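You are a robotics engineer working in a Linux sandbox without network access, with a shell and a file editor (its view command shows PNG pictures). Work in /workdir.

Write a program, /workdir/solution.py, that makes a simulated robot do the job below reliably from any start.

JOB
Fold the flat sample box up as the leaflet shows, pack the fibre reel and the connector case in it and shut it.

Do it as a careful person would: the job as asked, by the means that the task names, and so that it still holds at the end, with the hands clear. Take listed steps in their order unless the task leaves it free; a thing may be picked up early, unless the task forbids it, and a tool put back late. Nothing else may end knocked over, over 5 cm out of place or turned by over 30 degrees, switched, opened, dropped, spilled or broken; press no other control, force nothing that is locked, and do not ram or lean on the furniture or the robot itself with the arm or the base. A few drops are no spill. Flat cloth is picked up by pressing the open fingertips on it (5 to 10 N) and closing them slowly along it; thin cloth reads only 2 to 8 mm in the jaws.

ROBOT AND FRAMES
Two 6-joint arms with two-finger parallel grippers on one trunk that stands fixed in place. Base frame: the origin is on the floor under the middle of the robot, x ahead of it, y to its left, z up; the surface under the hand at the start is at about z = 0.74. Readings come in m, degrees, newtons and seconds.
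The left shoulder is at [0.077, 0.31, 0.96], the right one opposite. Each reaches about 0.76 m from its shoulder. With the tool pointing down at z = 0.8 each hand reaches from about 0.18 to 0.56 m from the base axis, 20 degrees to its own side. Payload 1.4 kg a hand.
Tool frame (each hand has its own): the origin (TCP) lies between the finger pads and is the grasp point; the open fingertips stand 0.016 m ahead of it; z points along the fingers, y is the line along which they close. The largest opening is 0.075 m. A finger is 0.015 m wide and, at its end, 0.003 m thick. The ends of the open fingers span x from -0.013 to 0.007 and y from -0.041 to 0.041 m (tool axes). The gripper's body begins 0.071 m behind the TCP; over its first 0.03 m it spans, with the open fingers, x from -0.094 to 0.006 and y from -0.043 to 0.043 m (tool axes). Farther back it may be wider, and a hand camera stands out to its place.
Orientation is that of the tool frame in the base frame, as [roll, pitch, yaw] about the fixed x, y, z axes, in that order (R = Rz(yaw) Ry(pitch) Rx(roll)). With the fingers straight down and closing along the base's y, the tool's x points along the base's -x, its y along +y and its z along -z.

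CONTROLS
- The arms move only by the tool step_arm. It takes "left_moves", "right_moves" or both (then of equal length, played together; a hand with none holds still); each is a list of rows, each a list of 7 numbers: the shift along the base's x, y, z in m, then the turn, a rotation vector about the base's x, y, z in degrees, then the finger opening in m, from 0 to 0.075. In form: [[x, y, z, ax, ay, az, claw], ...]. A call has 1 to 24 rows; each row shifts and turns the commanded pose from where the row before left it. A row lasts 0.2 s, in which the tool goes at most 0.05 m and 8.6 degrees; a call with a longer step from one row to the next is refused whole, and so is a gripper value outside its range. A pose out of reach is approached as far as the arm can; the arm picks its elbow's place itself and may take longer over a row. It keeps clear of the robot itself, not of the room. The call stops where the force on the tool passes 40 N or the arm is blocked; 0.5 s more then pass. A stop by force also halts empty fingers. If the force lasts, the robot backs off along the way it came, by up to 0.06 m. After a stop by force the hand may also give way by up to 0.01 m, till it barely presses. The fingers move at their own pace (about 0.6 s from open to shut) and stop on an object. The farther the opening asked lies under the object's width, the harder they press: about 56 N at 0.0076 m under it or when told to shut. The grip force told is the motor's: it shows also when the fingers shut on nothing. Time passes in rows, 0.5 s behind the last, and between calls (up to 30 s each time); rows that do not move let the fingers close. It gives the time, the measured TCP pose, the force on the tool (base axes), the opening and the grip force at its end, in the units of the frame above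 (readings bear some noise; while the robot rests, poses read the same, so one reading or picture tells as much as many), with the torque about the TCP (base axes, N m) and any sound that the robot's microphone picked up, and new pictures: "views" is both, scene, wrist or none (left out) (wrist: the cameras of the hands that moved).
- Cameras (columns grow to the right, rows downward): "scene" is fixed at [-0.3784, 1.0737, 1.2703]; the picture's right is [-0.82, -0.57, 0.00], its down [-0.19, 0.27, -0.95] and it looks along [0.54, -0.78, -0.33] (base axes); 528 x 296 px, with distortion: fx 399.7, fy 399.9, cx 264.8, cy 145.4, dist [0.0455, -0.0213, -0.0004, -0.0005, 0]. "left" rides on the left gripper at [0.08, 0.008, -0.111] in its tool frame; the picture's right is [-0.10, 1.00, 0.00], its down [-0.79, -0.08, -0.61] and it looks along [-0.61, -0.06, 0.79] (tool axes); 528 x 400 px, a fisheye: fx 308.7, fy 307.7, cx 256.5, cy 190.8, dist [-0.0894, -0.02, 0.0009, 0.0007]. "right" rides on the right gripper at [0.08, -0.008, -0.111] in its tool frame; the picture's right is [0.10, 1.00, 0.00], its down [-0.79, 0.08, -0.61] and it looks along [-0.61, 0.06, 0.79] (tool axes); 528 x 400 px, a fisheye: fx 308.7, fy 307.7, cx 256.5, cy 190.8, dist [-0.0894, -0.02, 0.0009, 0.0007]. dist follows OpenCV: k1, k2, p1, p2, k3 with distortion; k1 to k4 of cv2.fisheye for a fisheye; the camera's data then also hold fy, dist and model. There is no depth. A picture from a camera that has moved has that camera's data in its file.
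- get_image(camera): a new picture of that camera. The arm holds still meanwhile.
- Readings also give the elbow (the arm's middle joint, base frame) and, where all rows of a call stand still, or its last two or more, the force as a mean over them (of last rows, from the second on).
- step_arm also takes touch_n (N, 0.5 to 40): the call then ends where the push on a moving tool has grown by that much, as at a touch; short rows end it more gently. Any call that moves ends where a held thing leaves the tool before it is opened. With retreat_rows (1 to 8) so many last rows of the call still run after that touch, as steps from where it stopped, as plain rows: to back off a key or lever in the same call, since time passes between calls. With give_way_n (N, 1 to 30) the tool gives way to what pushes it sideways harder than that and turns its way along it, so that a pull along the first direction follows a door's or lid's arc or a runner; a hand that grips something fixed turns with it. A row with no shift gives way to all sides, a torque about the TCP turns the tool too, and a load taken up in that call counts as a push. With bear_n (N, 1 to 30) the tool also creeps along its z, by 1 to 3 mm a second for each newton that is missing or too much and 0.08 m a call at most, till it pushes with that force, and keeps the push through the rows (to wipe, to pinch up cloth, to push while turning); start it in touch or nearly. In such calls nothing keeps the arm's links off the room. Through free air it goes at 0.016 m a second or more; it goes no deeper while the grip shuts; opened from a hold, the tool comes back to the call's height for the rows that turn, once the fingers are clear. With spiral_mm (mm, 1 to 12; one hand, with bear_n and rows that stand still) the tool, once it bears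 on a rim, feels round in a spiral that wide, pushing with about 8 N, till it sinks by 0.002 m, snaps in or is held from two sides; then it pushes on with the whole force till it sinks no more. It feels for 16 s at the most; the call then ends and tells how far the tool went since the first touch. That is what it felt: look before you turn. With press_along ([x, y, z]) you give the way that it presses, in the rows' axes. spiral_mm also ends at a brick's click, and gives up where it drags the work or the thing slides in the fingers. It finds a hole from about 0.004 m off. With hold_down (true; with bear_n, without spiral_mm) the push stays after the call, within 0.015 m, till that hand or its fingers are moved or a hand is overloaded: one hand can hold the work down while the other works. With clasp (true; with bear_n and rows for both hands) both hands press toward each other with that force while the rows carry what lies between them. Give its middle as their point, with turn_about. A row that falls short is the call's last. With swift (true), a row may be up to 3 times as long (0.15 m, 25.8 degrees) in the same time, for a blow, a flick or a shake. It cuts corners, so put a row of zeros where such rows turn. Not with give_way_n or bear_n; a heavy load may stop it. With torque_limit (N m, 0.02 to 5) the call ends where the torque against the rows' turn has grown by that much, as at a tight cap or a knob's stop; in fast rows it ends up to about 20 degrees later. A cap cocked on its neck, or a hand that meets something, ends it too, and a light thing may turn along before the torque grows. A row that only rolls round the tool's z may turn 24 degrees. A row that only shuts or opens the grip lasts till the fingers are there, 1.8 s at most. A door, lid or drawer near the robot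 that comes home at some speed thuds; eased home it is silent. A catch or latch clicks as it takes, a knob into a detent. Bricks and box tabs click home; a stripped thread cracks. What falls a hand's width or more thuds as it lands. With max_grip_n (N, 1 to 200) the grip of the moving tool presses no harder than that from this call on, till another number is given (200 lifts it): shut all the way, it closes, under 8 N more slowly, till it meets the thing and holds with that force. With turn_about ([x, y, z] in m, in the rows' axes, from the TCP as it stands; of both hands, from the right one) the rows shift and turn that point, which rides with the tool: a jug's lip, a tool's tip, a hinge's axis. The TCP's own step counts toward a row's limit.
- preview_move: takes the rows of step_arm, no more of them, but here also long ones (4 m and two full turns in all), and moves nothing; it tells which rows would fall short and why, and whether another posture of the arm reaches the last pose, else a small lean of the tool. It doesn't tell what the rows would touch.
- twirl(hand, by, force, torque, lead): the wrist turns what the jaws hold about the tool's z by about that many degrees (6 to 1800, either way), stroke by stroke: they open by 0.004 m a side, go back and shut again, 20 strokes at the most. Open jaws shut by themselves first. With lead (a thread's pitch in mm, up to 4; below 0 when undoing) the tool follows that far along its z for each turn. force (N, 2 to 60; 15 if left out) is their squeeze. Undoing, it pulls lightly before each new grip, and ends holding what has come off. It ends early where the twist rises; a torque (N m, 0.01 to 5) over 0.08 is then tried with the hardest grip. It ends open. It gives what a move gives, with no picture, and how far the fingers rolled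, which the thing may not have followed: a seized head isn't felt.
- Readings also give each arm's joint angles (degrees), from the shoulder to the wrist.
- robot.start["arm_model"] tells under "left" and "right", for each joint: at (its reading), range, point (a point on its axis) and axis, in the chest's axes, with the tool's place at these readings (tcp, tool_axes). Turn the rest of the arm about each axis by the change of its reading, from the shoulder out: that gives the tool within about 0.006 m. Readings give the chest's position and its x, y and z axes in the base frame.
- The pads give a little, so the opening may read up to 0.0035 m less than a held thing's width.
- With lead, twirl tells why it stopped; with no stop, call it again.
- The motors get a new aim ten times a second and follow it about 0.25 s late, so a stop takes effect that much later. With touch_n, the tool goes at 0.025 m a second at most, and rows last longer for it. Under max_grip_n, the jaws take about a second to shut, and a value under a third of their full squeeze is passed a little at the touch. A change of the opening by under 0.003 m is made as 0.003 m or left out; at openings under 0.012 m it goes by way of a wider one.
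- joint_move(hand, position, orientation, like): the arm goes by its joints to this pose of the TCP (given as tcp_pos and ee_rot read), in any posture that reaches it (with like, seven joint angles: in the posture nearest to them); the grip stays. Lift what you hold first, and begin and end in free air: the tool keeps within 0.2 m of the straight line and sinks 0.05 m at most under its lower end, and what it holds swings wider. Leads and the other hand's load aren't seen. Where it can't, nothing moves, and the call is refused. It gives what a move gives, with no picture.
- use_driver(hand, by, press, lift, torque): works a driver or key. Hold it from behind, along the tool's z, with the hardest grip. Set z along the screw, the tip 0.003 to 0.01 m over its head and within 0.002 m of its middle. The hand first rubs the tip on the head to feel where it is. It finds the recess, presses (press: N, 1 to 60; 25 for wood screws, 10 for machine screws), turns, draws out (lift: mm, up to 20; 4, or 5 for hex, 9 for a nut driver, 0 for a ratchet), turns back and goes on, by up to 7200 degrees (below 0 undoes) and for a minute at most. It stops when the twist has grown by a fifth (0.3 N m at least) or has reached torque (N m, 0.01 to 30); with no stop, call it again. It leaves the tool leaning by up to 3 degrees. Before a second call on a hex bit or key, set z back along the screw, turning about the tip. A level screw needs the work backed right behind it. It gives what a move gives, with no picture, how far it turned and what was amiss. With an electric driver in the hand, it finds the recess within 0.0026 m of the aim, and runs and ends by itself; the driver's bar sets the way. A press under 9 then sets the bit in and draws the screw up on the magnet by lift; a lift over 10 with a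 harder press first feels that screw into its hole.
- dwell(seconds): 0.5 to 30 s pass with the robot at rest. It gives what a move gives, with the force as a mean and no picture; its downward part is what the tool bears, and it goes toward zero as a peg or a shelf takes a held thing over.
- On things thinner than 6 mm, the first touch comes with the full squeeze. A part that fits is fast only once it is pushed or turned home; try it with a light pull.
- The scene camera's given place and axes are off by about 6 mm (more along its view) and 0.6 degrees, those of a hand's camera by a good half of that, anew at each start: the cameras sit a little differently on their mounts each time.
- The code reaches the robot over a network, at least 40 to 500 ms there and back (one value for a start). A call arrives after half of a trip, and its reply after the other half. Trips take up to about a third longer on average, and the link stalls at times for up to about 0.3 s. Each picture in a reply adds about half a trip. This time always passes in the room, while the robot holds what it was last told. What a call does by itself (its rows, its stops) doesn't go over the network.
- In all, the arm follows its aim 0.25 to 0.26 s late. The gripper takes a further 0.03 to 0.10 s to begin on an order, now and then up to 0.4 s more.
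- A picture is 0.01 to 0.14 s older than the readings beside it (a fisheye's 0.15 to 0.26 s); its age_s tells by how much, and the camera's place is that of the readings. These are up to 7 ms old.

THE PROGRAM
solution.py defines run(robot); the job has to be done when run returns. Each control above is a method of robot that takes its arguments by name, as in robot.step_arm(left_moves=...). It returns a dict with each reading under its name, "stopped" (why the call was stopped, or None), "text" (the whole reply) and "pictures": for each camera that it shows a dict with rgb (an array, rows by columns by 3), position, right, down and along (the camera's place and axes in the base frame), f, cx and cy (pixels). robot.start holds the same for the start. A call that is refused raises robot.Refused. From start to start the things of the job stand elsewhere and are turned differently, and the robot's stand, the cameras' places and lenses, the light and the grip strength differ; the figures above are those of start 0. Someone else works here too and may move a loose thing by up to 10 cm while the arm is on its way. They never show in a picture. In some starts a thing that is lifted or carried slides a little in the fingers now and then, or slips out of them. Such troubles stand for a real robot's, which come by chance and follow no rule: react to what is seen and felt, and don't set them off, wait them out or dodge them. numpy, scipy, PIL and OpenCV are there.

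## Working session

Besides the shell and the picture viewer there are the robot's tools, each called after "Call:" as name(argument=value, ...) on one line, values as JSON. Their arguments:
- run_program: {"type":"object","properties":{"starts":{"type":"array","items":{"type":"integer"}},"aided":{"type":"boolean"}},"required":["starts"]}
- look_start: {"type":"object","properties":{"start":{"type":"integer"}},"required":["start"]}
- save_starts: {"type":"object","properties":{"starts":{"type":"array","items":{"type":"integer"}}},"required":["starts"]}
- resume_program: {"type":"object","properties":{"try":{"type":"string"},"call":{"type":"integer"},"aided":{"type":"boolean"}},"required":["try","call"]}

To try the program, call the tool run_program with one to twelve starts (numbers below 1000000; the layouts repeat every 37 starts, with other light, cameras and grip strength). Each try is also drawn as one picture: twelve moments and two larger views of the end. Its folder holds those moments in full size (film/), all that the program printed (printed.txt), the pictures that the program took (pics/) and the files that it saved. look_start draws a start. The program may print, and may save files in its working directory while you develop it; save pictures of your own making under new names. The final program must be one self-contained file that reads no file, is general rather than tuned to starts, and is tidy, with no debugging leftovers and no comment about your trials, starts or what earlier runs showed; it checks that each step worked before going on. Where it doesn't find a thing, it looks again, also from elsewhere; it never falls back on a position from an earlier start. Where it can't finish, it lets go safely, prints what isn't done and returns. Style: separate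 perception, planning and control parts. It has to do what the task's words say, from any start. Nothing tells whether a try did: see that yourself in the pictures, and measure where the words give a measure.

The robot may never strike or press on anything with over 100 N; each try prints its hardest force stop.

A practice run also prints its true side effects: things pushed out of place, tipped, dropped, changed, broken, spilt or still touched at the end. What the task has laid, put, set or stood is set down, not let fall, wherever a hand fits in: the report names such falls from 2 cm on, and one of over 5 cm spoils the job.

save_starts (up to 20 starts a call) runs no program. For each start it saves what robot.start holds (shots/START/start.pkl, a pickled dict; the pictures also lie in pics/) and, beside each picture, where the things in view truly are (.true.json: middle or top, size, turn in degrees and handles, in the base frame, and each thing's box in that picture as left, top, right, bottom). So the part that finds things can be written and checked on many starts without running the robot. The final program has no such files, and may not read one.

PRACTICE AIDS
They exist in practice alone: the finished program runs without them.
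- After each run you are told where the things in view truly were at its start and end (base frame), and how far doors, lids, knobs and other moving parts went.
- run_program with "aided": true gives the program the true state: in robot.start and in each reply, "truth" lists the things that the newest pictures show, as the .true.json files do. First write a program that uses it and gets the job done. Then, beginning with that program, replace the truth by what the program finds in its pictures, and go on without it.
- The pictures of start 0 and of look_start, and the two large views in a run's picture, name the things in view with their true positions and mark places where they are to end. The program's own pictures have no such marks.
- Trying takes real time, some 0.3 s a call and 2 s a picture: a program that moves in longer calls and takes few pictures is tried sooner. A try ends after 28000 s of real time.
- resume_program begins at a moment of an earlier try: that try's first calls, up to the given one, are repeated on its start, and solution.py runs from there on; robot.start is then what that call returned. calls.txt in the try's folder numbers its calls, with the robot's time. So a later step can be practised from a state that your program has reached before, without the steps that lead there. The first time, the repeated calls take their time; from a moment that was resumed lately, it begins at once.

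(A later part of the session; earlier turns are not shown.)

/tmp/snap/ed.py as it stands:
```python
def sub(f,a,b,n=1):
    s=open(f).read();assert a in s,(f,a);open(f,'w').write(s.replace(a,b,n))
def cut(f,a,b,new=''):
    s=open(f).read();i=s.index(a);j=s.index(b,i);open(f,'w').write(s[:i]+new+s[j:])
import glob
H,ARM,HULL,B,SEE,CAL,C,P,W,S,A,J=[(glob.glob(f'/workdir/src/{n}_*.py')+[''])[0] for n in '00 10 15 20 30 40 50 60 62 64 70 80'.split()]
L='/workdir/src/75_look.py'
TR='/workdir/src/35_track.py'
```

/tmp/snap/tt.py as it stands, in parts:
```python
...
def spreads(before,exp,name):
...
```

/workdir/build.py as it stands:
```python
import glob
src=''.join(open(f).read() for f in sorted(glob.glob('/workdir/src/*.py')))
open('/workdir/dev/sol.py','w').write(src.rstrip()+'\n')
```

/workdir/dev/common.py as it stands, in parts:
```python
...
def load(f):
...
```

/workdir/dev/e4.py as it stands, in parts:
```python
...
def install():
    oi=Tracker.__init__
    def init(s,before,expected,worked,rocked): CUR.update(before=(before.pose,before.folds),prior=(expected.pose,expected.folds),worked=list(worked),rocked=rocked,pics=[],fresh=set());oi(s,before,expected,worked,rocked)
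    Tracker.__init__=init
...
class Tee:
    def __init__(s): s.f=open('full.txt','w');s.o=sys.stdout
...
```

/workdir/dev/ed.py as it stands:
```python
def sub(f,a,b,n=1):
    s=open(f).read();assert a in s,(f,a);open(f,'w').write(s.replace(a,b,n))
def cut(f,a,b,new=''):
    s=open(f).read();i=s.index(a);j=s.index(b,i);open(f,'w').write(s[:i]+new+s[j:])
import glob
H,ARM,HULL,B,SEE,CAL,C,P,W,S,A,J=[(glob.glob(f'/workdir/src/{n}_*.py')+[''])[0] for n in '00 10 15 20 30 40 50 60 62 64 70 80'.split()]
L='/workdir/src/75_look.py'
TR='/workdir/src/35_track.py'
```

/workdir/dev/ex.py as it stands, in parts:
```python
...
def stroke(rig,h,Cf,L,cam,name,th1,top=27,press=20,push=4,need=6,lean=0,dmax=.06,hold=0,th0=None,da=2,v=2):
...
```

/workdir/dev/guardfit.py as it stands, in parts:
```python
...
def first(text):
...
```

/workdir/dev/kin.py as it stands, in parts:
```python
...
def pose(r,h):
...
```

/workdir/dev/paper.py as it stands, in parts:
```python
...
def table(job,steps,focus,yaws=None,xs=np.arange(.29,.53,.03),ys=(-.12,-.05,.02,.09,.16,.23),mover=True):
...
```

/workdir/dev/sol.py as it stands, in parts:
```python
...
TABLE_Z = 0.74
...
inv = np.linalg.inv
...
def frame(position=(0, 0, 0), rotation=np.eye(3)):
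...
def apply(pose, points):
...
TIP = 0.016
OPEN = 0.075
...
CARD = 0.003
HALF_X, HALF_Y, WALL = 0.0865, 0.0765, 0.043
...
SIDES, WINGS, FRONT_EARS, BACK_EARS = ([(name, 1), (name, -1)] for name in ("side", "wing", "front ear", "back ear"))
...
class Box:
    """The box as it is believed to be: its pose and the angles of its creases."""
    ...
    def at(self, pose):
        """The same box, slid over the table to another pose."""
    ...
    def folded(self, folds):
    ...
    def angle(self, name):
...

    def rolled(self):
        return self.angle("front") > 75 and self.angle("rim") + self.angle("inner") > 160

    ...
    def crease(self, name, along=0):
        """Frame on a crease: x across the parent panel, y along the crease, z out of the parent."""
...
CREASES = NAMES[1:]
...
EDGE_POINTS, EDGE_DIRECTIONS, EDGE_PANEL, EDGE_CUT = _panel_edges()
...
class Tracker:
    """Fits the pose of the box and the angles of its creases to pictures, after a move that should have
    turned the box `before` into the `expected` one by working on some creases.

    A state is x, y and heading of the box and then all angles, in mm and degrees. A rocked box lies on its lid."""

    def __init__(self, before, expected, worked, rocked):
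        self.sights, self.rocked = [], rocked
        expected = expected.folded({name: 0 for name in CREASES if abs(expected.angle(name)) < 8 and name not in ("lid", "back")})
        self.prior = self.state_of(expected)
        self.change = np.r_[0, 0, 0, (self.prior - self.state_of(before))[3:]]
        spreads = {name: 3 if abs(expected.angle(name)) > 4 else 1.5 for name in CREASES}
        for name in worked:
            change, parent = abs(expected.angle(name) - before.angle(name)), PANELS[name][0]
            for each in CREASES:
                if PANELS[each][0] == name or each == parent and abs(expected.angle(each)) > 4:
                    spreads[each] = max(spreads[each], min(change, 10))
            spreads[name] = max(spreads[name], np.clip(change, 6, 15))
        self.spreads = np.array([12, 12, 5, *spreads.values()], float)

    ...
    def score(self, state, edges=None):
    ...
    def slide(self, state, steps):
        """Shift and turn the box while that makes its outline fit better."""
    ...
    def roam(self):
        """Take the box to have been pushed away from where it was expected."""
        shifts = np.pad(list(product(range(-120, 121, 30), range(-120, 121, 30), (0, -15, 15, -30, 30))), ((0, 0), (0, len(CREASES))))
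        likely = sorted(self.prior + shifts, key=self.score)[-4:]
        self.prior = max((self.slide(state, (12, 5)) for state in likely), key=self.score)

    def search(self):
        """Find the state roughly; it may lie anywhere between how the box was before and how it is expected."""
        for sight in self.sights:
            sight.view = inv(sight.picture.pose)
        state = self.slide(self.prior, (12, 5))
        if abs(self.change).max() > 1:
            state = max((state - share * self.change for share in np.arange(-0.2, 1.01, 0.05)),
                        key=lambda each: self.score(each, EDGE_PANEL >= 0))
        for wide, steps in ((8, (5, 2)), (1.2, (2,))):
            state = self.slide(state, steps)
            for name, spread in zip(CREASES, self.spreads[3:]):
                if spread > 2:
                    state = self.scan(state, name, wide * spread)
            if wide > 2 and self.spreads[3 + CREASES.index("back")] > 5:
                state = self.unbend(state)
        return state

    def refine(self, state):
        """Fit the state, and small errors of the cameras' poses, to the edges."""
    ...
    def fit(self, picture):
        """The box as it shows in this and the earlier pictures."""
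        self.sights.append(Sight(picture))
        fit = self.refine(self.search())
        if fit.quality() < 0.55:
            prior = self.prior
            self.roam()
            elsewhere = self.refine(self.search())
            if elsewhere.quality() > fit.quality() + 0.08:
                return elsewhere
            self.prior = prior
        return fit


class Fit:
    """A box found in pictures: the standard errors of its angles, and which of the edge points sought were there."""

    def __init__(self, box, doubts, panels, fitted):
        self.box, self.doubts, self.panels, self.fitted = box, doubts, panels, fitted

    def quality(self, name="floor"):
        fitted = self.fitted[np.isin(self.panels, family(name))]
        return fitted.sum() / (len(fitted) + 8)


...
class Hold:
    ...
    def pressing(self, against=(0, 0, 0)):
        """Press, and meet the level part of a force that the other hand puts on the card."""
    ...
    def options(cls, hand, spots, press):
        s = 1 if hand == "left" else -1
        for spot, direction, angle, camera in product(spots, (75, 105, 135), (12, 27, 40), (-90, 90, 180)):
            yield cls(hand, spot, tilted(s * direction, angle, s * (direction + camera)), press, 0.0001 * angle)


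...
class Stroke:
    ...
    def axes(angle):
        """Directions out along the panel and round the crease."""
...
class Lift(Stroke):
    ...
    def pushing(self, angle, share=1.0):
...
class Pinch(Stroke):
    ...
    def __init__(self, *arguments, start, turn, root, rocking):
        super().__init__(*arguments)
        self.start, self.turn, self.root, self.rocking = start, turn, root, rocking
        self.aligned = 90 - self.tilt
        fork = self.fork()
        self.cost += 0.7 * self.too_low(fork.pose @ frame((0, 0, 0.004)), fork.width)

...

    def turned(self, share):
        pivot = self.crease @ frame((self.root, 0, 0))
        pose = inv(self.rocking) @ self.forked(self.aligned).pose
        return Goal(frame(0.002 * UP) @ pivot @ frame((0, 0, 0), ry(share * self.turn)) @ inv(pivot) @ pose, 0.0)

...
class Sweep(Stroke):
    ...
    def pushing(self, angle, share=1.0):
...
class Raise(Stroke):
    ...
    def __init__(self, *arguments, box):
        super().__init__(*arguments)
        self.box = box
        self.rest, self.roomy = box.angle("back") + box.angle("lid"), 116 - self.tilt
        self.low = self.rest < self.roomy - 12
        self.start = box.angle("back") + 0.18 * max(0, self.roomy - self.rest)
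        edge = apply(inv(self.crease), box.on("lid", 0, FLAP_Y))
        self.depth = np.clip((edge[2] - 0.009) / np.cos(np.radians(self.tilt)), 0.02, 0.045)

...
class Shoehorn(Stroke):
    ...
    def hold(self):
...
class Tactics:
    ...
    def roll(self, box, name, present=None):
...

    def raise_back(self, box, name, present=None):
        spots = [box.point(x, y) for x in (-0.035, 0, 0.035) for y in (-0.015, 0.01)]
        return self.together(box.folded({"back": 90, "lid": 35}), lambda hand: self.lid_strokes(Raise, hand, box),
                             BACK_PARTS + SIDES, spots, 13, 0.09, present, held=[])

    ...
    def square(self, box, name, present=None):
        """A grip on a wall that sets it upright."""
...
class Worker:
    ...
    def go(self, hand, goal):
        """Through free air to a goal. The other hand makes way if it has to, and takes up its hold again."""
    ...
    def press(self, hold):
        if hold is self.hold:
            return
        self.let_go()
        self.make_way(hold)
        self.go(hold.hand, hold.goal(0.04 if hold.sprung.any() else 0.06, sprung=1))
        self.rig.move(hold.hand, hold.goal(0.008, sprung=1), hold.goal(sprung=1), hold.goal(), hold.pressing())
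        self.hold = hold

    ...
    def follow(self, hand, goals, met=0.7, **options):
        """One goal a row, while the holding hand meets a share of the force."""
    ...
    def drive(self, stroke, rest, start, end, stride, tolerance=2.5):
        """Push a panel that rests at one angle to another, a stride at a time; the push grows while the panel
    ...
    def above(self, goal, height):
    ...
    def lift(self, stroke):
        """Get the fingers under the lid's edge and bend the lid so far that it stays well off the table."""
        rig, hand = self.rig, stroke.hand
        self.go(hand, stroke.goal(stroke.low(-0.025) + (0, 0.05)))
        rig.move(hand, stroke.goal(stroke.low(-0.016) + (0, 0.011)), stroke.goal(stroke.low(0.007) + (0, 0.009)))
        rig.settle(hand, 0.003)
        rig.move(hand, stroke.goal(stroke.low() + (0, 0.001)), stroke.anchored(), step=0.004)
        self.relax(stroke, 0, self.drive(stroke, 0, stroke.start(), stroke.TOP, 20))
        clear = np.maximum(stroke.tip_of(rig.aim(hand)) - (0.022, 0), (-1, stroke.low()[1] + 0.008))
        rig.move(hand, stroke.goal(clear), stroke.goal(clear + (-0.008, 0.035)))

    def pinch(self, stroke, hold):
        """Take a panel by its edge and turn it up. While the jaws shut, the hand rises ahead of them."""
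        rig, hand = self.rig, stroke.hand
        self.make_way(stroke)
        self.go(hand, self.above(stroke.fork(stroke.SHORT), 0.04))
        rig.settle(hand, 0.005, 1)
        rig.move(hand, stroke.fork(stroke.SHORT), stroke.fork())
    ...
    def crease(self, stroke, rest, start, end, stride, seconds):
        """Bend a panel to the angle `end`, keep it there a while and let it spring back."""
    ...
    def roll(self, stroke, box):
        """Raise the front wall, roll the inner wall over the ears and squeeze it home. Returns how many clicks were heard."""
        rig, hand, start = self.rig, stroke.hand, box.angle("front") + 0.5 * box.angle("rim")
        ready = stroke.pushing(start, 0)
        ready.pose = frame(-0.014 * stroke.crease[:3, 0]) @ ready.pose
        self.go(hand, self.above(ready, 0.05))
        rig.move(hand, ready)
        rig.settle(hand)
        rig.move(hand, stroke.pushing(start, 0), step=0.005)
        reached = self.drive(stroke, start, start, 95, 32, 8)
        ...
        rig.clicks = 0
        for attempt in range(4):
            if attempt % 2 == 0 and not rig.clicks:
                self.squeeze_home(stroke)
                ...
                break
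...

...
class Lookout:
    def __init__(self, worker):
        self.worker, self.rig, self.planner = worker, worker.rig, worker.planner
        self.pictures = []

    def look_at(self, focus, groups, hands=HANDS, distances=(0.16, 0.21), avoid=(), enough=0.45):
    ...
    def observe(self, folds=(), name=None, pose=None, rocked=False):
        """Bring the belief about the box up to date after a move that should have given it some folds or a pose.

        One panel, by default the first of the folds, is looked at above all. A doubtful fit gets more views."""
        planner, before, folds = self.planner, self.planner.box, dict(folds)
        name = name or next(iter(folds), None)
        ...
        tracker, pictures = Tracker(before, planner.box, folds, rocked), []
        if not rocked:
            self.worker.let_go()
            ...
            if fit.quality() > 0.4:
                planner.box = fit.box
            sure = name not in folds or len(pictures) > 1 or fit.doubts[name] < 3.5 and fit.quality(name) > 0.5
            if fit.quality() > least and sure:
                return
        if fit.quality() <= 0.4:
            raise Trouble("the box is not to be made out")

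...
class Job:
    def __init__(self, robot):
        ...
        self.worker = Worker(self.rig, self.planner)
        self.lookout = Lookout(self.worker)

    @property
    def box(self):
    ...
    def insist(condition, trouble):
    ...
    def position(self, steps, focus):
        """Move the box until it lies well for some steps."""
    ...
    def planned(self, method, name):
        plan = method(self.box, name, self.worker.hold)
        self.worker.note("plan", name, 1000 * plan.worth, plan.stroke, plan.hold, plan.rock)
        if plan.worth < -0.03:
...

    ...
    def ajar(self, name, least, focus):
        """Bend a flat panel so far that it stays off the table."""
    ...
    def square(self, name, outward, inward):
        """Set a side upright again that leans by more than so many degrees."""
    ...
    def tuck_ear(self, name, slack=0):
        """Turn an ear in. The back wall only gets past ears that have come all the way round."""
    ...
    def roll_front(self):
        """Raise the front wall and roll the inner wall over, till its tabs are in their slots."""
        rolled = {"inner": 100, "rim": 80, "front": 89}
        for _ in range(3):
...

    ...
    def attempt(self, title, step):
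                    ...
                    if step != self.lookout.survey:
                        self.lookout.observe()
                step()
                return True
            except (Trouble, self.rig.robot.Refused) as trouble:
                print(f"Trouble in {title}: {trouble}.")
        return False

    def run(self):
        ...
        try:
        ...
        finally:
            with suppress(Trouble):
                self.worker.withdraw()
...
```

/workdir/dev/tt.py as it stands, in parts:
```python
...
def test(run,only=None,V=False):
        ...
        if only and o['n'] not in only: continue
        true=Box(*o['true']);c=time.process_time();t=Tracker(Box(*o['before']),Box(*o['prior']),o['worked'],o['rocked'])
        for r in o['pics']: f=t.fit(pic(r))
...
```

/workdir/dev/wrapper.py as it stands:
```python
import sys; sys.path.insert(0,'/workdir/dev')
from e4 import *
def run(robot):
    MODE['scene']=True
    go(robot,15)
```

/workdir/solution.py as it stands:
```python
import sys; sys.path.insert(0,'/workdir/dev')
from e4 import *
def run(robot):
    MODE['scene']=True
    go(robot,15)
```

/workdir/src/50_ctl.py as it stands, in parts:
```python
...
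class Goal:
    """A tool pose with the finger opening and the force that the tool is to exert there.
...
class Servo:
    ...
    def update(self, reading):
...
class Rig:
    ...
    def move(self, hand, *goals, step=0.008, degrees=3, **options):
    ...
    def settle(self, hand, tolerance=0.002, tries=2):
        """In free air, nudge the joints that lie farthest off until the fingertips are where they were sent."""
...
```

```bash
cd /workdir; cat > /tmp/e2.py <<'E'
import sys;sys.path.insert(0,'/workdir/dev')
from ed import *
cut(W,'''        fork = self.fork()
''','    def turned','''        self.cost += 0.5 * self.too_low(self.astride(start, 0.008, 0.028))

    def astride(self, angle, below=0.0, above=0.0, short=0.0):
        """The lower finger at the edge and the upper fingertip on the panel, or with these gaps, or short of it."""
        (up, across), (out, onward) = self.axes(self.aligned), self.axes(angle)
        slant = np.radians(max(self.aligned - angle, 0))
        width = min(self.DEPTH * np.tan(slant) + CARD / np.cos(slant) + below + above, OPEN)
        tip = self.length * out - CARD / 2 * onward - self.DEPTH * up + (width / 2 - below) * across - (short, 0)
        return Goal(self.rocking @ self.goal(tip).pose, width)

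    @staticmethod
    def too_low(goal):
        """How far the open fingers have to draw back to keep clear of the table."""
        across = goal.width / 2 + 0.003
        tips = apply(goal.pose, np.array(list(product((-0.005, 0.007), (-across, across), [TIP]))))
        return max(0, TABLE_Z + 0.005 - tips[:, 2].min()) / -goal.pose[2, 2]

    def forked(self, *details):
        goal = self.astride(*details)
        return Goal(goal.pose @ frame((0, 0, -min(self.too_low(goal), 0.007))), goal.width)

    def fork(self, short=0.0):
        return self.forked(self.start, 0.008, 0.028, short)

''')
sub(W,"self.depth = np.clip((edge[2] - 0.009) / np.cos(np.radians(self.tilt)), 0.02, 0.045)","self.depth = np.clip((edge[2] - 0.012) / self.axes(104 - self.tilt)[0][1], 0.017, 0.045)")
# E
sub(A,'''        self.rig.move(hold.hand, hold.goal(0.008, sprung=1), hold.goal(sprung=1), hold.goal(), hold.pressing())
''','''        self.rig.move(hold.hand, hold.goal(0.012, sprung=1))
        self.rig.settle(hold.hand, 0.004, 1)
        self.rig.move(hold.hand, hold.goal(sprung=1), hold.goal(), hold.pressing())
''')
sub(W,"press, 0.0001 * angle)","press, 0.00013 * angle - 0.0004)")
# G
cut(A,'''        rig, hand, start = self.rig, stroke.hand, box.angle("front")''','''        for attempt in range(4):
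            if attempt % 2''','''        rig, hand = self.rig, stroke.hand
        curled = box.angle("rim") + box.angle("inner") > 55
        reached = start = 195 if curled else box.angle("front") + 0.5 * box.angle("rim")
        ready = stroke.pushing(start, 0)
        outside = 0.006 + WALL * np.cos(np.radians(box.angle("front"))) if curled else 0.014
        ready.pose = frame(-outside * stroke.crease[:3, 0]) @ ready.pose
        self.go(hand, self.above(ready, 0.05))
        rig.move(hand, ready)
        rig.settle(hand)
        rig.move(hand, stroke.pushing(start, float(curled)), step=0.005)
        if not curled:
            reached = self.drive(stroke, start, self.drive(stroke, start, start, 95, 32, 8), 185, 24, 5)
        self.follow(hand, [stroke.pushing(angle) for angle in np.r_[np.arange(reached, 208, 4), 208]], max_grip_n=15)
        rig.clicks = 0
''')
cut(J,'''        rolled = {"inner": 100''','    def raise_back','''        rolled, curled, clicks = {"inner": 100, "rim": 80, "front": 89}, {"inner": 70, "rim": 35, "front": 45}, 0
        for _ in range(4):
            for ear in FRONT_EARS:
                self.tuck_ear(ear, 10)
            for side in SIDES:
                self.square(side, 4, 6)
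            self.ajar("front", 15, (0, -0.06))
            self.position([(self.tactics.roll, "front")], (0, -0.06))
            clicks += self.worker.roll(self.ready(self.tactics.roll, "front"), self.box)
            self.lookout.observe(rolled)
            if clicks < 2:
                self.lookout.observe(curled)
            if clicks > 1 and self.box.angle("front") > 65:
                break
            clicks *= self.box.rolled()
        self.insist(clicks or self.box.rolled(), "the tabs of the front wall do not catch")
        self.planner.box, self.lookout.latched = self.box.folded(rolled), list(rolled)

''')
sub(J,"            except (Trouble, self.rig.robot.Refused) as trouble:\n                print(f\"Trouble in {title}: {trouble}.\")","            except Exception as trouble:\n                print(f\"Trouble in {title}: {trouble}.\")")
sub(J,"with suppress(Trouble):","with suppress(Exception):")
E
python3 /tmp/e2.py; python3 build.py; cd dev; timeout 560 python3 tt.py 093_start57 093_start62 093_start68 093_start72 2>&1 | tail -40
```

```text
093_start62 1101 1p e[-2.  1.  0.] q75 fr14+13s3 in74+31s3 lid33-5s2
093_start62 1133 2p e[-0. -2.  0.] q63 fr14+13s3 rim33+62s3 in74+31s3
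093_start62 1166 2p e[-0. -3. -0.] q67 fr15+12s3 rim33+62s3 in74+31s3
093_start62 1184 3p e[-2.  1.  0.] q66 fr15+12s3 in74+31s3
093_start62 1218 3p e[-1. -3.  0.] q63 fr14+12s3 rim33+62s3 in74+31s3
093_start62 1236 2p e[-2.  0.  0.] q67 fr14+13s3 in74+31s3
093_start62 1272 3p e[ 0. -4. -0.] q60 fr15+12s3 rim33+62s3 in74+31s3
093_start62 1282 1p e[-1. -0. -0.] q75 rim33+62s3 in74+31s3 lid33-5s2
093_start62 1296 1p e[-1.  1.  0.] q76 fr15+12s3 in74+31s3
093_start62 1330 3p e[-2. -8.  0.] q60 fr14+12s3 rim33+62s3 in74+31s3 bk40+16s2* lid33-19s3* flap68+11s2*
093_start62 1363 3p e[ 0. -6.  0.] q66 fr15+12s3 rim33+62s3 in74+31s3 bk40+9s3* lid33-9s3* flap68+5s4*
093_start62 1381 3p e[-2.  1.  0.] q59 fr15+11s3 in74+31s3 bk34+6s1 lid30-6s2 flap68+6s3
093_start62 1414 2p e[-1. -3.  0.] q65 fr14+12s3 rim33+62s3 in74+31s3
093_start62 1429 1p e[ 0.  1. -0.] q76 fr14+12s3 in74+31s3
093_start62 1460 2p e[-1. -2. -0.] q69 fr14+12s3 rim33+62s3 in74+31s3 lid33-6s3*
093_start62 n=70 med [-1.1697  0.1714 -0.0291] sd [2.5879 5.5816 0.2952] q [0.4916 0.6244 0.7649]
093_start68 416 2p e[1. 3. 1.] q85 fr18+6s3*
093_start68 457 3p e[4. 6. 0.] q65 beR92-8s2 beL98-10s2
093_start68 472 1p e[ 1. -1. -0.] q89 beL98-5s2
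093_start68 483 1p e[ 1. -3.  0.] q84 in69-23s3
093_start68 496 1p e[ 2. -2.  1.] q79 in69-22s3
093_start68 538 3p e[ 3. 28. -1.] q46 fr29+99s5* rim32+60s9* in61+48s10* feR82-7s2 beL98-22s3
093_start68 554 3p e[ 0.  4. -1.] q63 fr22+74s3 rim32+104s3 in61+49s3 feR71-16s2 beR92-16s2 feL82+16s1 beL98-19s2
093_start68 572 3p e[3. 6. 0.] q60 fr22+67s2 rim32+106s3 in61+67s4 feR71-16s2 beR92-8s2 feL82+9s2 beL98-10s1
093_start68 587 2p e[ 2. -2.  0.] q79 fr20+67s2 rim32+112s4 in61+80s5 feR70-11s3
093_start68 n=32 med [1.203  1.2975 0.0749] sd [1.6654 5.276  0.3507] q [0.4566 0.658  0.8498]
093_start72 131 2p e[-2. -1.  0.] q79 wL0+7s4
093_start72 421 1p e[-3. -1.  0.] q87 fr17+6s3*
093_start72 438 1p e[-1.  0.  0.] q82 fr17+7s1
093_start72 467 2p e[-1.  2. -0.] q77 feR90-10s2
093_start72 485 1p e[-3.  2.  0.] q86 feR90-10s3
093_start72 501 1p e[-1. -2. -0.] q76 feR90-11s3
093_start72 546 1p e[ 0.  2. -0.] q86 feR90-11s3
093_start72 698 3p e[-2.  7. -0.] q58 fr90-14s3 rim78-27s6 bk11+7s2* lid30-6s3* flap68+16s2 beR94+8s2 beL96+6s1
093_start72 703 2p e[ 1. -0.  0.] q74 fr90-14s2 rim78-27s3 bk11+5s1 lid30-7s2 flap68+9s2
093_start72 709 2p e[-0. -2.  0.] q79 fr90-12s2 lid30-6s2
093_start72 732 3p e[-6. 28. -0.] q29 fr90-12s2 bk10-10s2* lid28+28s3* flap68+20s3 beL81+39s2
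093_start72 743 3p e[-8. 47.  8.] q18 fr90-23s5 rim78-47s8 bk10+26s2 beL81+8s2
093_start72 754 3p e[-8. 47.  3.] q23 fr90-14s2 bk10+19s2 lid28+10s2 beL81+11s2
093_start72 n=41 med [-1.0068 -0.3455  0.1582] sd [ 2.0654 11.0202  1.3049] q [0.1769 0.7391 0.8366]
```

```bash
cd /workdir; cat > /tmp/e3.py <<'E'
import sys;sys.path.insert(0,'/workdir/dev')
from ed import *
sub(TR,'''    turned the box `before` into the `expected` one by working on some creases.
''','''    turned the box `before` into the `expected` one by working on some creases. Latched creases stay as they are.
''')
sub(TR,"def __init__(self, before, expected, worked, rocked):","def __init__(self, before, expected, worked, rocked, latched):")
sub(TR,"self.spreads = np.array([12, 12, 5, *spreads.values()], float)","self.spreads = np.array([12, 12, 5, *{**spreads, **dict.fromkeys(latched, 1)}.values()], float)")
cut(TR,'''        """Take the box to have been pushed away''','''            for name, spread in zip(CREASES, self.spreads[3:])''','''        """Take the box to have been pushed away from where it was expected, and all its creases to be in doubt."""
        shifts = np.pad(list(product(range(-120, 121, 30), range(-120, 121, 30), (0, -15, 15, -30, 30))), ((0, 0), (0, len(CREASES))))
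        likely = [state for folds in (self.prior, self.prior - self.change) for state in sorted(folds + shifts, key=self.score)[-3:]]
        self.prior = np.r_[max((self.slide(state, (12, 5)) for state in likely), key=self.score)[:3], self.prior[3:]]
        self.spreads = np.where(self.spreads > 2, np.maximum(self.spreads, 5.5), self.spreads)

    def search(self, slid=True):
        """Find the state roughly; it may lie anywhere between how the box was before and how it is expected.
        Unless the box is taken to have slid, its angles are sought first."""
        for sight in self.sights:
            sight.view = inv(sight.picture.pose)
        state = self.slide(self.prior, (12, 5) * slid)
        if abs(self.change).max() > 1:
            state = max((state - share * self.change for share in np.arange(-0.2, 1.01, 0.05)),
                        key=lambda each: self.score(each, EDGE_PANEL >= 0))
        for wide, steps in ((8, (5, 2) * slid), (1.2, (2,) * slid)):
            state = self.slide(state, steps)
''')
cut(TR,'''        if fit.quality() < 0.55:
            prior = self.prior''','class Fit:','''        if fit.quality() < 0.78:
            fit = max(fit, self.refine(self.search(slid=False)), key=Fit.quality)
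        if fit.quality() < 0.55:
            beliefs = self.prior, self.spreads
            self.roam()
            elsewhere = self.refine(self.search(slid=False))
            if elsewhere.quality() > fit.quality() + 0.08:
                return elsewhere
            self.prior, self.spreads = beliefs
        return fit


''')
sub(L,"        self.pictures = []\n","        self.pictures, self.latched, self.unseen = [], {}, None\n")
cut(L,'''        planner, before, folds = self.planner, self.planner.box, dict(folds)''','''        if not rocked:''','''        planner, folds, pictures = self.planner, dict(folds), []
        name = name or next(iter(folds), None)
        before, worked = self.unseen or (planner.box, [])
        self.unseen = before, [*worked, *folds]
        planner.box = planner.box.at(planner.box.pose if pose is None else pose).folded({**self.latched, **folds})
        tracker = Tracker(before, planner.box, self.unseen[1], rocked, self.latched)
''')
sub(L,'''                planner.box = fit.box
''','''                planner.box, self.unseen = fit.box, None
''')
sub(L,'''        if fit.quality() <= 0.4:
            raise''','''        if self.unseen:
            raise''')
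cut(J,'''        rolled, curled, clicks =''','    def raise_back','''        rolled, curled, clicks = {"inner": 100, "rim": 80, "front": 89}, {"inner": 68, "rim": 33, "front": 30}, 0
        for again in range(4):
            for ear in FRONT_EARS:
                self.tuck_ear(ear, 10)
            for side in SIDES:
                self.square(side, 4, 6)
            if not self.box.curled():
                self.ajar("front", 15, (0, -0.06))
            self.position([(self.tactics.roll, "front")], (0, -0.06))
            clicks += self.worker.roll(self.ready(self.tactics.roll, "front"), self.box)
            self.lookout.observe(rolled)
            if clicks > 1 or clicks and again:
                break
            self.lookout.observe(curled)
            clicks *= self.box.rolled()
        self.insist(clicks or self.box.rolled(), "the tabs of the front wall do not catch")
        self.planner.box, self.lookout.latched = self.box.folded(rolled), rolled

''')
sub(B,'''    def rolled(self):''','''    def curled(self):
        return self.angle("rim") + self.angle("inner") > 55

    def rolled(self):''')
sub(A,'''        rig, hand = self.rig, stroke.hand
        curled = box.angle("rim") + box.angle("inner") > 55
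''','''        rig, hand, curled = self.rig, stroke.hand, box.curled()
''')
sub(J,'''        plan = method(self.box, name, self.worker.hold)
''','''        plan, self.at_work = method(self.box, name, self.worker.hold), [name]
''')
sub(J,'''        self.lookout = Lookout(self.worker)
''','''        self.lookout = Lookout(self.worker)
        self.at_work = []
''')
sub(J,'''                        self.lookout.observe()
''','''                        self.lookout.observe({name: self.box.angle(name) for name in self.at_work})
''')
sub('/workdir/dev/e4.py',"def init(s,before,expected,worked,rocked): CUR.update(","def init(s,before,expected,worked,rocked,latched): CUR.update(latched=dict(latched),")
sub('/workdir/dev/e4.py',"oi(s,before,expected,worked,rocked)","oi(s,before,expected,worked,rocked,latched)")
sub('/workdir/dev/tt.py',"t=Tracker(Box(*o['before']),Box(*o['prior']),o['worked'],o['rocked'])","la=o.get('latched',{'inner':100,'rim':80,'front':89} if true.rolled() and 'front' not in o['worked'] else {});t=Tracker(Box(*o['before']),Box(*o['prior']).folded(la),o['worked'],o['rocked'],la)")
E
python3 /tmp/e3.py; python3 build.py; cd dev; timeout 570 python3 tt.py 093_start72 093_start57 2>&1 | tail -32; grep -ho "click[, a-z]*" ../runs/09[23]*/full.txt | sort | uniq -c
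```

```text
093_start72 131 2p e[-2. -1.  0.] q79 wL0+7s4
093_start72 421 1p e[-3. -1.  0.] q87 fr17+6s3*
093_start72 438 1p e[-1.  0.  0.] q82 fr17+7s1
093_start72 467 2p e[-1.  2. -0.] q77 feR90-10s2
093_start72 485 1p e[-3.  2. -0.] q85 feR90-11s2
093_start72 501 1p e[-1. -2. -0.] q76 feR90-11s3
093_start72 546 1p e[ 0.  2. -0.] q86 feR90-13s2
093_start72 698 3p e[-0.  3.  0.] q59 beL96+11s2
093_start72 703 2p e[ 0.  0. -0.] q64 bk11+5s1 lid30-6s2 flap68+7s3
093_start72 709 2p e[-1. -2.  0.] q82 lid30-6s2
093_start72 743 3p e[-9. 42.  6.] q20 bk10+25s2 sL91+5s1 beL81+16s3 wL95-6s2
093_start72 754 3p e[-8. 50.  1.] q24 fr90-12s2 lid28+35s3 flap68+51s4 beR94-30s17 sL91+5s1 beL81+14s2 wL95-5s2
093_start72 n=41 med [-0.6448 -0.3058  0.1621] sd [ 2.0686 10.0432  0.9708] q [0.2    0.7626 0.8366]
093_start57 441 1p e[-2. -1.  1.] q76 fr50+13s2 rim35-35s1
093_start57 453 1p e[ 0. -4.  1.] q79 fr50+9s2 rim35-35s1
093_start57 466 1p e[ 4. -5.  0.] q83 fr50+8s2 rim35-35s1
093_start57 509 3p e[ 2. -2.  0.] q79 rim26-35s12* in58+28s11*
093_start57 522 1p e[ 2. -0. -0.] q78 fr34+59s4 rim27+97s3 in59+47s3
093_start57 n=29 med [ 0.7236 -1.0777  0.1736] sd [1.8205 1.4345 0.235 ] q [0.7558 0.79   0.8433]
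     13 click 
     13 click, click
```

```bash
cd /workdir; grep -ho ".\{12\}click.\{20\}" runs/09[23]*/full.txt | head -5; python3 - <<'E'
import pickle,glob
for f in sorted(glob.glob('/workdir/runs/09[1-3]*/log.pkl')):
    log=pickle.load(open(f,'rb'))
    print(f[14:26],[(i,e[3].get('heard')) for i,e in enumerate(log) if e[3].get('heard')])
E
(time timeout 560 python3 dev/paper.py 0 1 2 3 4 5 6 7 8 9) 2>&1 | cut -c1-200
```

```text
091_start37/ []
091_start39/ []
091_start40/ []
091_start42/ []
091_start44/ []
091_start46/ []
091_start47/ []
091_start51/ []
091_start57/ []
091_start58/ []
092_start37/ []
092_start39/ [(424, 'click, click')]
092_start40/ [(428, 'click, click')]
092_start42/ [(377, 'click, click')]
092_start46/ [(414, 'click, click')]
092_start51/ [(397, 'click, click')]
093_start37/ [(574, 'click, click')]
093_start44/ [(438, 'click, click')]
093_start47/ [(433, 'click, click')]
093_start49/ [(356, 'click, click')]
093_start56/ [(441, 'click, click')]
093_start57/ []
093_start58/ [(543, 'click, click')]
093_start62/ []
093_start66/ [(366, 'thud')]
093_start68/ []
093_start72/ [(459, 'click, click')]
093_start73/ [(415, 'click, click')]
0: 0.42,0.16,4 e0.21 L0.57,-0.03 | 2:m 3:m 4:m 5:m 6:m 7:m 8:m 9:m 10:m 11:m 13:m | 458c 939s cpu72 
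1: 0.43,0.07,-3 e0.25 L0.61,0.14 | 2:m 3:m 4:m 5:m 6:m 7:m 8:m 9:m 10:m 11:m 13:2 15:m | 455c 928s cpu76 
2: 0.38,0.11,-11 e0.20 L0.56,0.15 | 3:m 4:m 5:m 6:m 8:m 9:m 10:m 11:m 13:m | 442c 880s cpu71 
3: 0.35,0.07,168 e0.18 L0.54,-0.03 | 3:m 4:m 5:m 6:m 7:m 8:m 9:m 10:m 11:mm 13:0 14:m 15:m | 471c 972s cpu109 
4: 0.47,0.18,-160 e0.34 L0.73,0.05 | 2:m 4:m 5:m 6:m 8:m 10:m 11:mm 14:mm 15:m | 464c 958s cpu95 
5: 0.51,0.14,16 e0.34 L0.71,0.20 | 4:m 5:m 6:m 7:m 8:m 10:m 11:m 13:m | 431c 871s cpu54 
7: 0.38,0.24,13 e0.17 L0.53,0.24 | 2:m 3:m 4:m 5:m 6:m 8:m 9:m 10:m 11:m 13:m | 452c 923s cpu63 
6: 0.42,0.29,-171 e0.23 L0.59,0.13 | 2:m 3:m 4:m 5:m 6:m 7:m 8:m 9:m 10:m 11:m 12:m 13:m 14:m 15:m | 482c 1010s cpu105 
8: 0.47,0.07,24 e0.31 L0.67,-0.04 | 2:m 4:m 5:m 6:m 7:m 8:m 10:m 11:m 13:m | 437c 875s cpu60 
9: 0.51,0.18,168 e0.30 L0.66,-0.03 | 4:m 5:m 6:m 8:m 10:m 11:m 12:m 13:m 14:mm 15:m | 463c 968s cpu89 

real	7m16.174s
user	13m15.490s
sys	0m0.272s
```

```bash
cd /workdir; cp -r src old/bk/src_095; (nice -n 19 python3 dev/paper.py $(seq 10 36) > /tmp/paper.txt 2>&1 &) ; cmp solution.py dev/wrapper.py
```

```text
(no output)
```

Call:
run_program(starts=[57,62,66,68,72,4,6,8,11,13,15,16], aided=true)

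```text
start 57: the program ran to its end; ended at 1985 s after 770 calls; force stops 0; side effects: none; picture: runs/095_start57/film.png
truly, at the start (base frame, m): flat sample box middle [0.448, 0.176, 0.741], turned 132.0 degrees; fibre reel middle [0.455, -0.154, 0.753], turned 177.0 degrees; flat sample box inside top [0.447, 0.175, 0.743], turned 132.0 degrees; connector case middle [0.574, -0.247, 0.752], turned -130.0 degrees; flat sample box right back ear middle [0.304, 0.191, 0.741], turned to 0.0 degrees (shut 90.0, open 0.0); flat sample box right side middle [0.376, 0.256, 0.741], turned to 0.0 degrees (shut 90.0, open 0.0); flat sample box back wall middle [0.375, 0.11, 0.741], turned to -0.0 degrees (shut 90.0, open 0.0); flat sample box right lid wing middle [0.238, 0.119, 0.741], turned to 0.0 degrees (shut 90.0, open 0.0); flat sample box lid middle [0.306, 0.048, 0.741], turned to -0.0 degrees (shut 90.0, open 0.0); flat sample box right front ear middle [0.45, 0.324, 0.741], turned to -0.0 degrees (shut 90.0, open 0.0); flat sample box front wall middle [0.521, 0.242, 0.741], turned to -0.0 degrees (shut 90.0, open 0.0); flat sample box left back ear middle [0.448, 0.031, 0.741], turned to 0.0 degrees (shut 90.0, open 0.0); flat sample box wall top middle [0.54, 0.259, 0.741], turned to -0.0 degrees (shut 90.0, open 0.0); flat sample box left side middle [0.521, 0.096, 0.741], turned to 0.0 degrees (shut 90.0, open 0.0); flat sample box inner wall middle [0.558, 0.275, 0.741], turned to 0.0 degrees (shut 90.0, open 0.0); flat sample box left lid wing middle [0.37, -0.027, 0.741], turned to 0.0 degrees (shut 90.0, open 0.0)
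truly, at the end (base frame, m): flat sample box middle [0.394, 0.052, 0.741], turned 179.0 degrees; fibre reel middle [0.394, 0.084, 0.756], turned -94.0 degrees; flat sample box inside top [0.394, 0.051, 0.743], turned 179.0 degrees; connector case middle [0.393, 0.021, 0.755], turned -2.0 degrees; flat sample box wall top middle [0.395, 0.126, 0.785], turned to 78.9 degrees (shut 90.0, open 0.0); flat sample box front wall middle [0.396, 0.129, 0.763], turned to 89.5 degrees (shut 90.0, open 0.0); flat sample box inner wall middle [0.395, 0.122, 0.765], turned to 100.0 degrees (shut 90.0, open 0.0); flat sample box lid flap middle [0.395, 0.118, 0.765], turned to 86.2 degrees (shut 90.0, open 0.0); flat sample box right side middle [0.308, 0.054, 0.763], turned to 91.8 degrees (shut 90.0, open 0.0); flat sample box right lid wing middle [0.314, 0.049, 0.767], turned to 97.5 degrees (shut 90.0, open 0.0); flat sample box lid middle [0.394, 0.045, 0.783], turned to 93.5 degrees (shut 90.0, open 0.0); flat sample box right back ear middle [0.331, -0.018, 0.762], turned to 94.4 degrees (shut 90.0, open 0.0); flat sample box back wall middle [0.393, -0.025, 0.763], turned to 87.6 degrees (shut 90.0, open 0.0); flat sample box left lid wing middle [0.474, 0.047, 0.767], turned to 96.6 degrees (shut 90.0, open 0.0); flat sample box left side middle [0.481, 0.051, 0.763], turned to 90.4 degrees (shut 90.0, open 0.0); flat sample box left back ear middle [0.455, -0.021, 0.763], turned to 93.5 degrees (shut 90.0, open 0.0)
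truly, parts that move: flat sample box right back ear turns from 90 (shut) to 0 (open) degrees: 0 at the start, -75.8 to 172 on the way, 94.4 at the end; flat sample box right side turns from 90 (shut) to 0 (open) degrees: 0 at the start, 0 to 159.8 on the way, 91.8 at the end; flat sample box back wall turns from 90 (shut) to 0 (open) degrees: -0 at the start, -2 to 90.8 on the way, 87.6 at the end; flat sample box right lid wing turns from 90 (shut) to 0 (open) degrees: 0 at the start, 0 to 172 on the way, 97.5 at the end; flat sample box lid turns from 90 (shut) to 0 (open) degrees: -0 at the start, -0 to 93.5 on the way, 93.5 at the end; flat sample box right front ear turns from 90 (shut) to 0 (open) degrees: -0 at the start, -75.9 to 171 on the way, 89.6 at the end; flat sample box front wall turns from 90 (shut) to 0 (open) degrees: -0 at the start, -0.5 to 91 on the way, 89.5 at the end; flat sample box left back ear turns from 90 (shut) to 0 (open) degrees: 0 at the start, -76.5 to 172 on the way, 93.5 at the end
15:762 bad 2 real 2452 cpu 219

[770] end fr=90 rim=79 in=100 bk=88 lid=94 flap=86 sL=90 feL=90 beL=94 wL=97 sR=92 feR=90 beR=94 wR=98 [0.394 0.052] 178.9 tilt 0

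start 62: the program ran to its end; ended at 2081 s after 843 calls; force stops 0; side effects: none; picture: runs/095_start62/film.png
truly, at the start (base frame, m): flat sample box middle [0.41, 0.151, 0.741], turned -173.0 degrees; fibre reel middle [0.456, -0.237, 0.753], turned 82.0 degrees; flat sample box inside top [0.411, 0.15, 0.743], turned -173.0 degrees; connector case middle [0.696, -0.118, 0.752], turned 100.0 degrees; flat sample box right front ear middle [0.291, 0.238, 0.741], turned to -0.0 degrees (shut 90.0, open 0.0); flat sample box front wall middle [0.399, 0.249, 0.741], turned to -0.0 degrees (shut 90.0, open 0.0); flat sample box right side middle [0.303, 0.138, 0.741], turned to 0.0 degrees (shut 90.0, open 0.0); flat sample box wall top middle [0.395, 0.273, 0.741], turned to -0.0 degrees (shut 90.0, open 0.0); flat sample box inner wall middle [0.393, 0.298, 0.741], turned to 0.0 degrees (shut 90.0, open 0.0); flat sample box right back ear middle [0.315, 0.041, 0.741], turned to 0.0 degrees (shut 90.0, open 0.0); flat sample box back wall middle [0.422, 0.054, 0.741], turned to -0.0 degrees (shut 90.0, open 0.0); flat sample box left front ear middle [0.505, 0.264, 0.741], turned to -0.0 degrees (shut 90.0, open 0.0); flat sample box left side middle [0.518, 0.164, 0.741], turned to 0.0 degrees (shut 90.0, open 0.0); flat sample box left back ear middle [0.529, 0.067, 0.741], turned to 0.0 degrees (shut 90.0, open 0.0); flat sample box lid middle [0.434, -0.039, 0.741], turned to 0.0 degrees (shut 90.0, open 0.0); flat sample box right lid wing middle [0.337, -0.053, 0.741], turned to 0.0 degrees (shut 90.0, open 0.0)
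truly, at the end (base frame, m): flat sample box middle [0.39, 0.128, 0.741], turned 179.0 degrees; fibre reel middle [0.389, 0.156, 0.756], turned -69.0 degrees; flat sample box inside top [0.39, 0.126, 0.743], turned 179.0 degrees; connector case middle [0.386, 0.1, 0.755], turned -9.0 degrees; flat sample box wall top middle [0.391, 0.201, 0.785], turned to 79.9 degrees (shut 90.0, open 0.0); flat sample box front wall middle [0.391, 0.205, 0.763], turned to 89.4 degrees (shut 90.0, open 0.0); flat sample box inner wall middle [0.391, 0.197, 0.765], turned to 99.0 degrees (shut 90.0, open 0.0); flat sample box lid flap middle [0.391, 0.193, 0.764], turned to 85.8 degrees (shut 90.0, open 0.0); flat sample box right side middle [0.304, 0.129, 0.763], turned to 91.6 degrees (shut 90.0, open 0.0); flat sample box right lid wing middle [0.309, 0.124, 0.766], turned to 94.7 degrees (shut 90.0, open 0.0); flat sample box lid middle [0.39, 0.121, 0.783], turned to 93.9 degrees (shut 90.0, open 0.0); flat sample box left lid wing middle [0.47, 0.122, 0.767], turned to 97.7 degrees (shut 90.0, open 0.0); flat sample box left side middle [0.476, 0.126, 0.763], turned to 91.8 degrees (shut 90.0, open 0.0); flat sample box right back ear middle [0.327, 0.057, 0.762], turned to 92.9 degrees (shut 90.0, open 0.0); flat sample box back wall middle [0.389, 0.05, 0.763], turned to 87.5 degrees (shut 90.0, open 0.0); flat sample box left back ear middle [0.45, 0.055, 0.762], turned to 93.2 degrees (shut 90.0, open 0.0)
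truly, parts that move: flat sample box right front ear turns from 90 (shut) to 0 (open) degrees: -0 at the start, -74.2 to 158.7 on the way, 89.6 at the end; flat sample box front wall turns from 90 (shut) to 0 (open) degrees: -0 at the start, -0.4 to 90.7 on the way, 89.4 at the end; flat sample box right side turns from 90 (shut) to 0 (open) degrees: 0 at the start, 0 to 159.3 on the way, 91.6 at the end; flat sample box wall top turns from 90 (shut) to 0 (open) degrees: -0 at the start, -0.1 to 97.8 on the way, 79.9 at the end; flat sample box inner wall turns from 90 (shut) to 0 (open) degrees: 0 at the start, 0 to 109.6 on the way, 99 at the end; flat sample box right back ear turns from 90 (shut) to 0 (open) degrees: 0 at the start, -74.1 to 169.3 on the way, 92.9 at the end; flat sample box back wall turns from 90 (shut) to 0 (open) degrees: -0 at the start, -5.3 to 90.8 on the way, 87.5 at the end; flat sample box left front ear turns from 90 (shut) to 0 (open) degrees: -0 at the start, -75.6 to 158.7 on the way, 89.6 at the end
15:835 bad 1 real 2561 cpu 270

[843] end fr=89 rim=80 in=99 bk=88 lid=94 flap=86 sL=92 feL=90 beL=93 wL=98 sR=92 feR=90 beR=93 wR=95 [0.39  0.128] 179.3 tilt 0

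start 66: the program ran to its end; ended at 1885 s after 783 calls; force stops 4, the hardest at 43 N; side effects: none; picture: runs/095_start66/film.png
truly, at the start (base frame, m): flat sample box middle [0.492, 0.23, 0.741], turned -167.0 degrees; fibre reel middle [0.617, -0.111, 0.753], turned 107.0 degrees; flat sample box inside top [0.493, 0.228, 0.743], turned -167.0 degrees; connector case middle [0.399, -0.234, 0.752], turned -100.0 degrees; flat sample box right side middle [0.387, 0.205, 0.741], turned to 0.0 degrees (shut 90.0, open 0.0); flat sample box right back ear middle [0.41, 0.11, 0.741], turned to 0.0 degrees (shut 90.0, open 0.0); flat sample box right front ear middle [0.364, 0.303, 0.741], turned to -0.0 degrees (shut 90.0, open 0.0); flat sample box right lid wing middle [0.441, 0.018, 0.741], turned to 0.0 degrees (shut 90.0, open 0.0); flat sample box back wall middle [0.515, 0.134, 0.741], turned to -0.0 degrees (shut 90.0, open 0.0); flat sample box front wall middle [0.47, 0.325, 0.741], turned to -0.0 degrees (shut 90.0, open 0.0); flat sample box wall top middle [0.464, 0.35, 0.741], turned to -0.0 degrees (shut 90.0, open 0.0); flat sample box inner wall middle [0.459, 0.373, 0.741], turned to 0.0 degrees (shut 90.0, open 0.0); flat sample box lid middle [0.536, 0.043, 0.741], turned to 0.0 degrees (shut 90.0, open 0.0); flat sample box lid flap middle [0.556, -0.043, 0.741], turned to 0.0 degrees (shut 90.0, open 0.0); flat sample box left side middle [0.598, 0.254, 0.741], turned to 0.0 degrees (shut 90.0, open 0.0); flat sample box left back ear middle [0.62, 0.159, 0.741], turned to 0.0 degrees (shut 90.0, open 0.0)
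truly, at the end (base frame, m): flat sample box inside top [0.403, 0.017, 0.743], turned 0.0 degrees; flat sample box back wall middle [0.403, 0.093, 0.763], turned to 87.6 degrees (shut 90.0, open 0.0); flat sample box wall top middle [0.402, -0.058, 0.785], turned to 81.5 degrees (shut 90.0, open 0.0); flat sample box front wall middle [0.402, -0.061, 0.763], turned to 89.4 degrees (shut 90.0, open 0.0); flat sample box inner wall middle [0.403, -0.054, 0.764], turned to 97.4 degrees (shut 90.0, open 0.0); flat sample box lid flap middle [0.403, -0.05, 0.765], turned to 86.5 degrees (shut 90.0, open 0.0); flat sample box left lid wing middle [0.323, 0.02, 0.767], turned to 97.1 degrees (shut 90.0, open 0.0); flat sample box lid middle [0.403, 0.022, 0.784], turned to 93.1 degrees (shut 90.0, open 0.0); flat sample box left side middle [0.317, 0.016, 0.763], turned to 91.7 degrees (shut 90.0, open 0.0)
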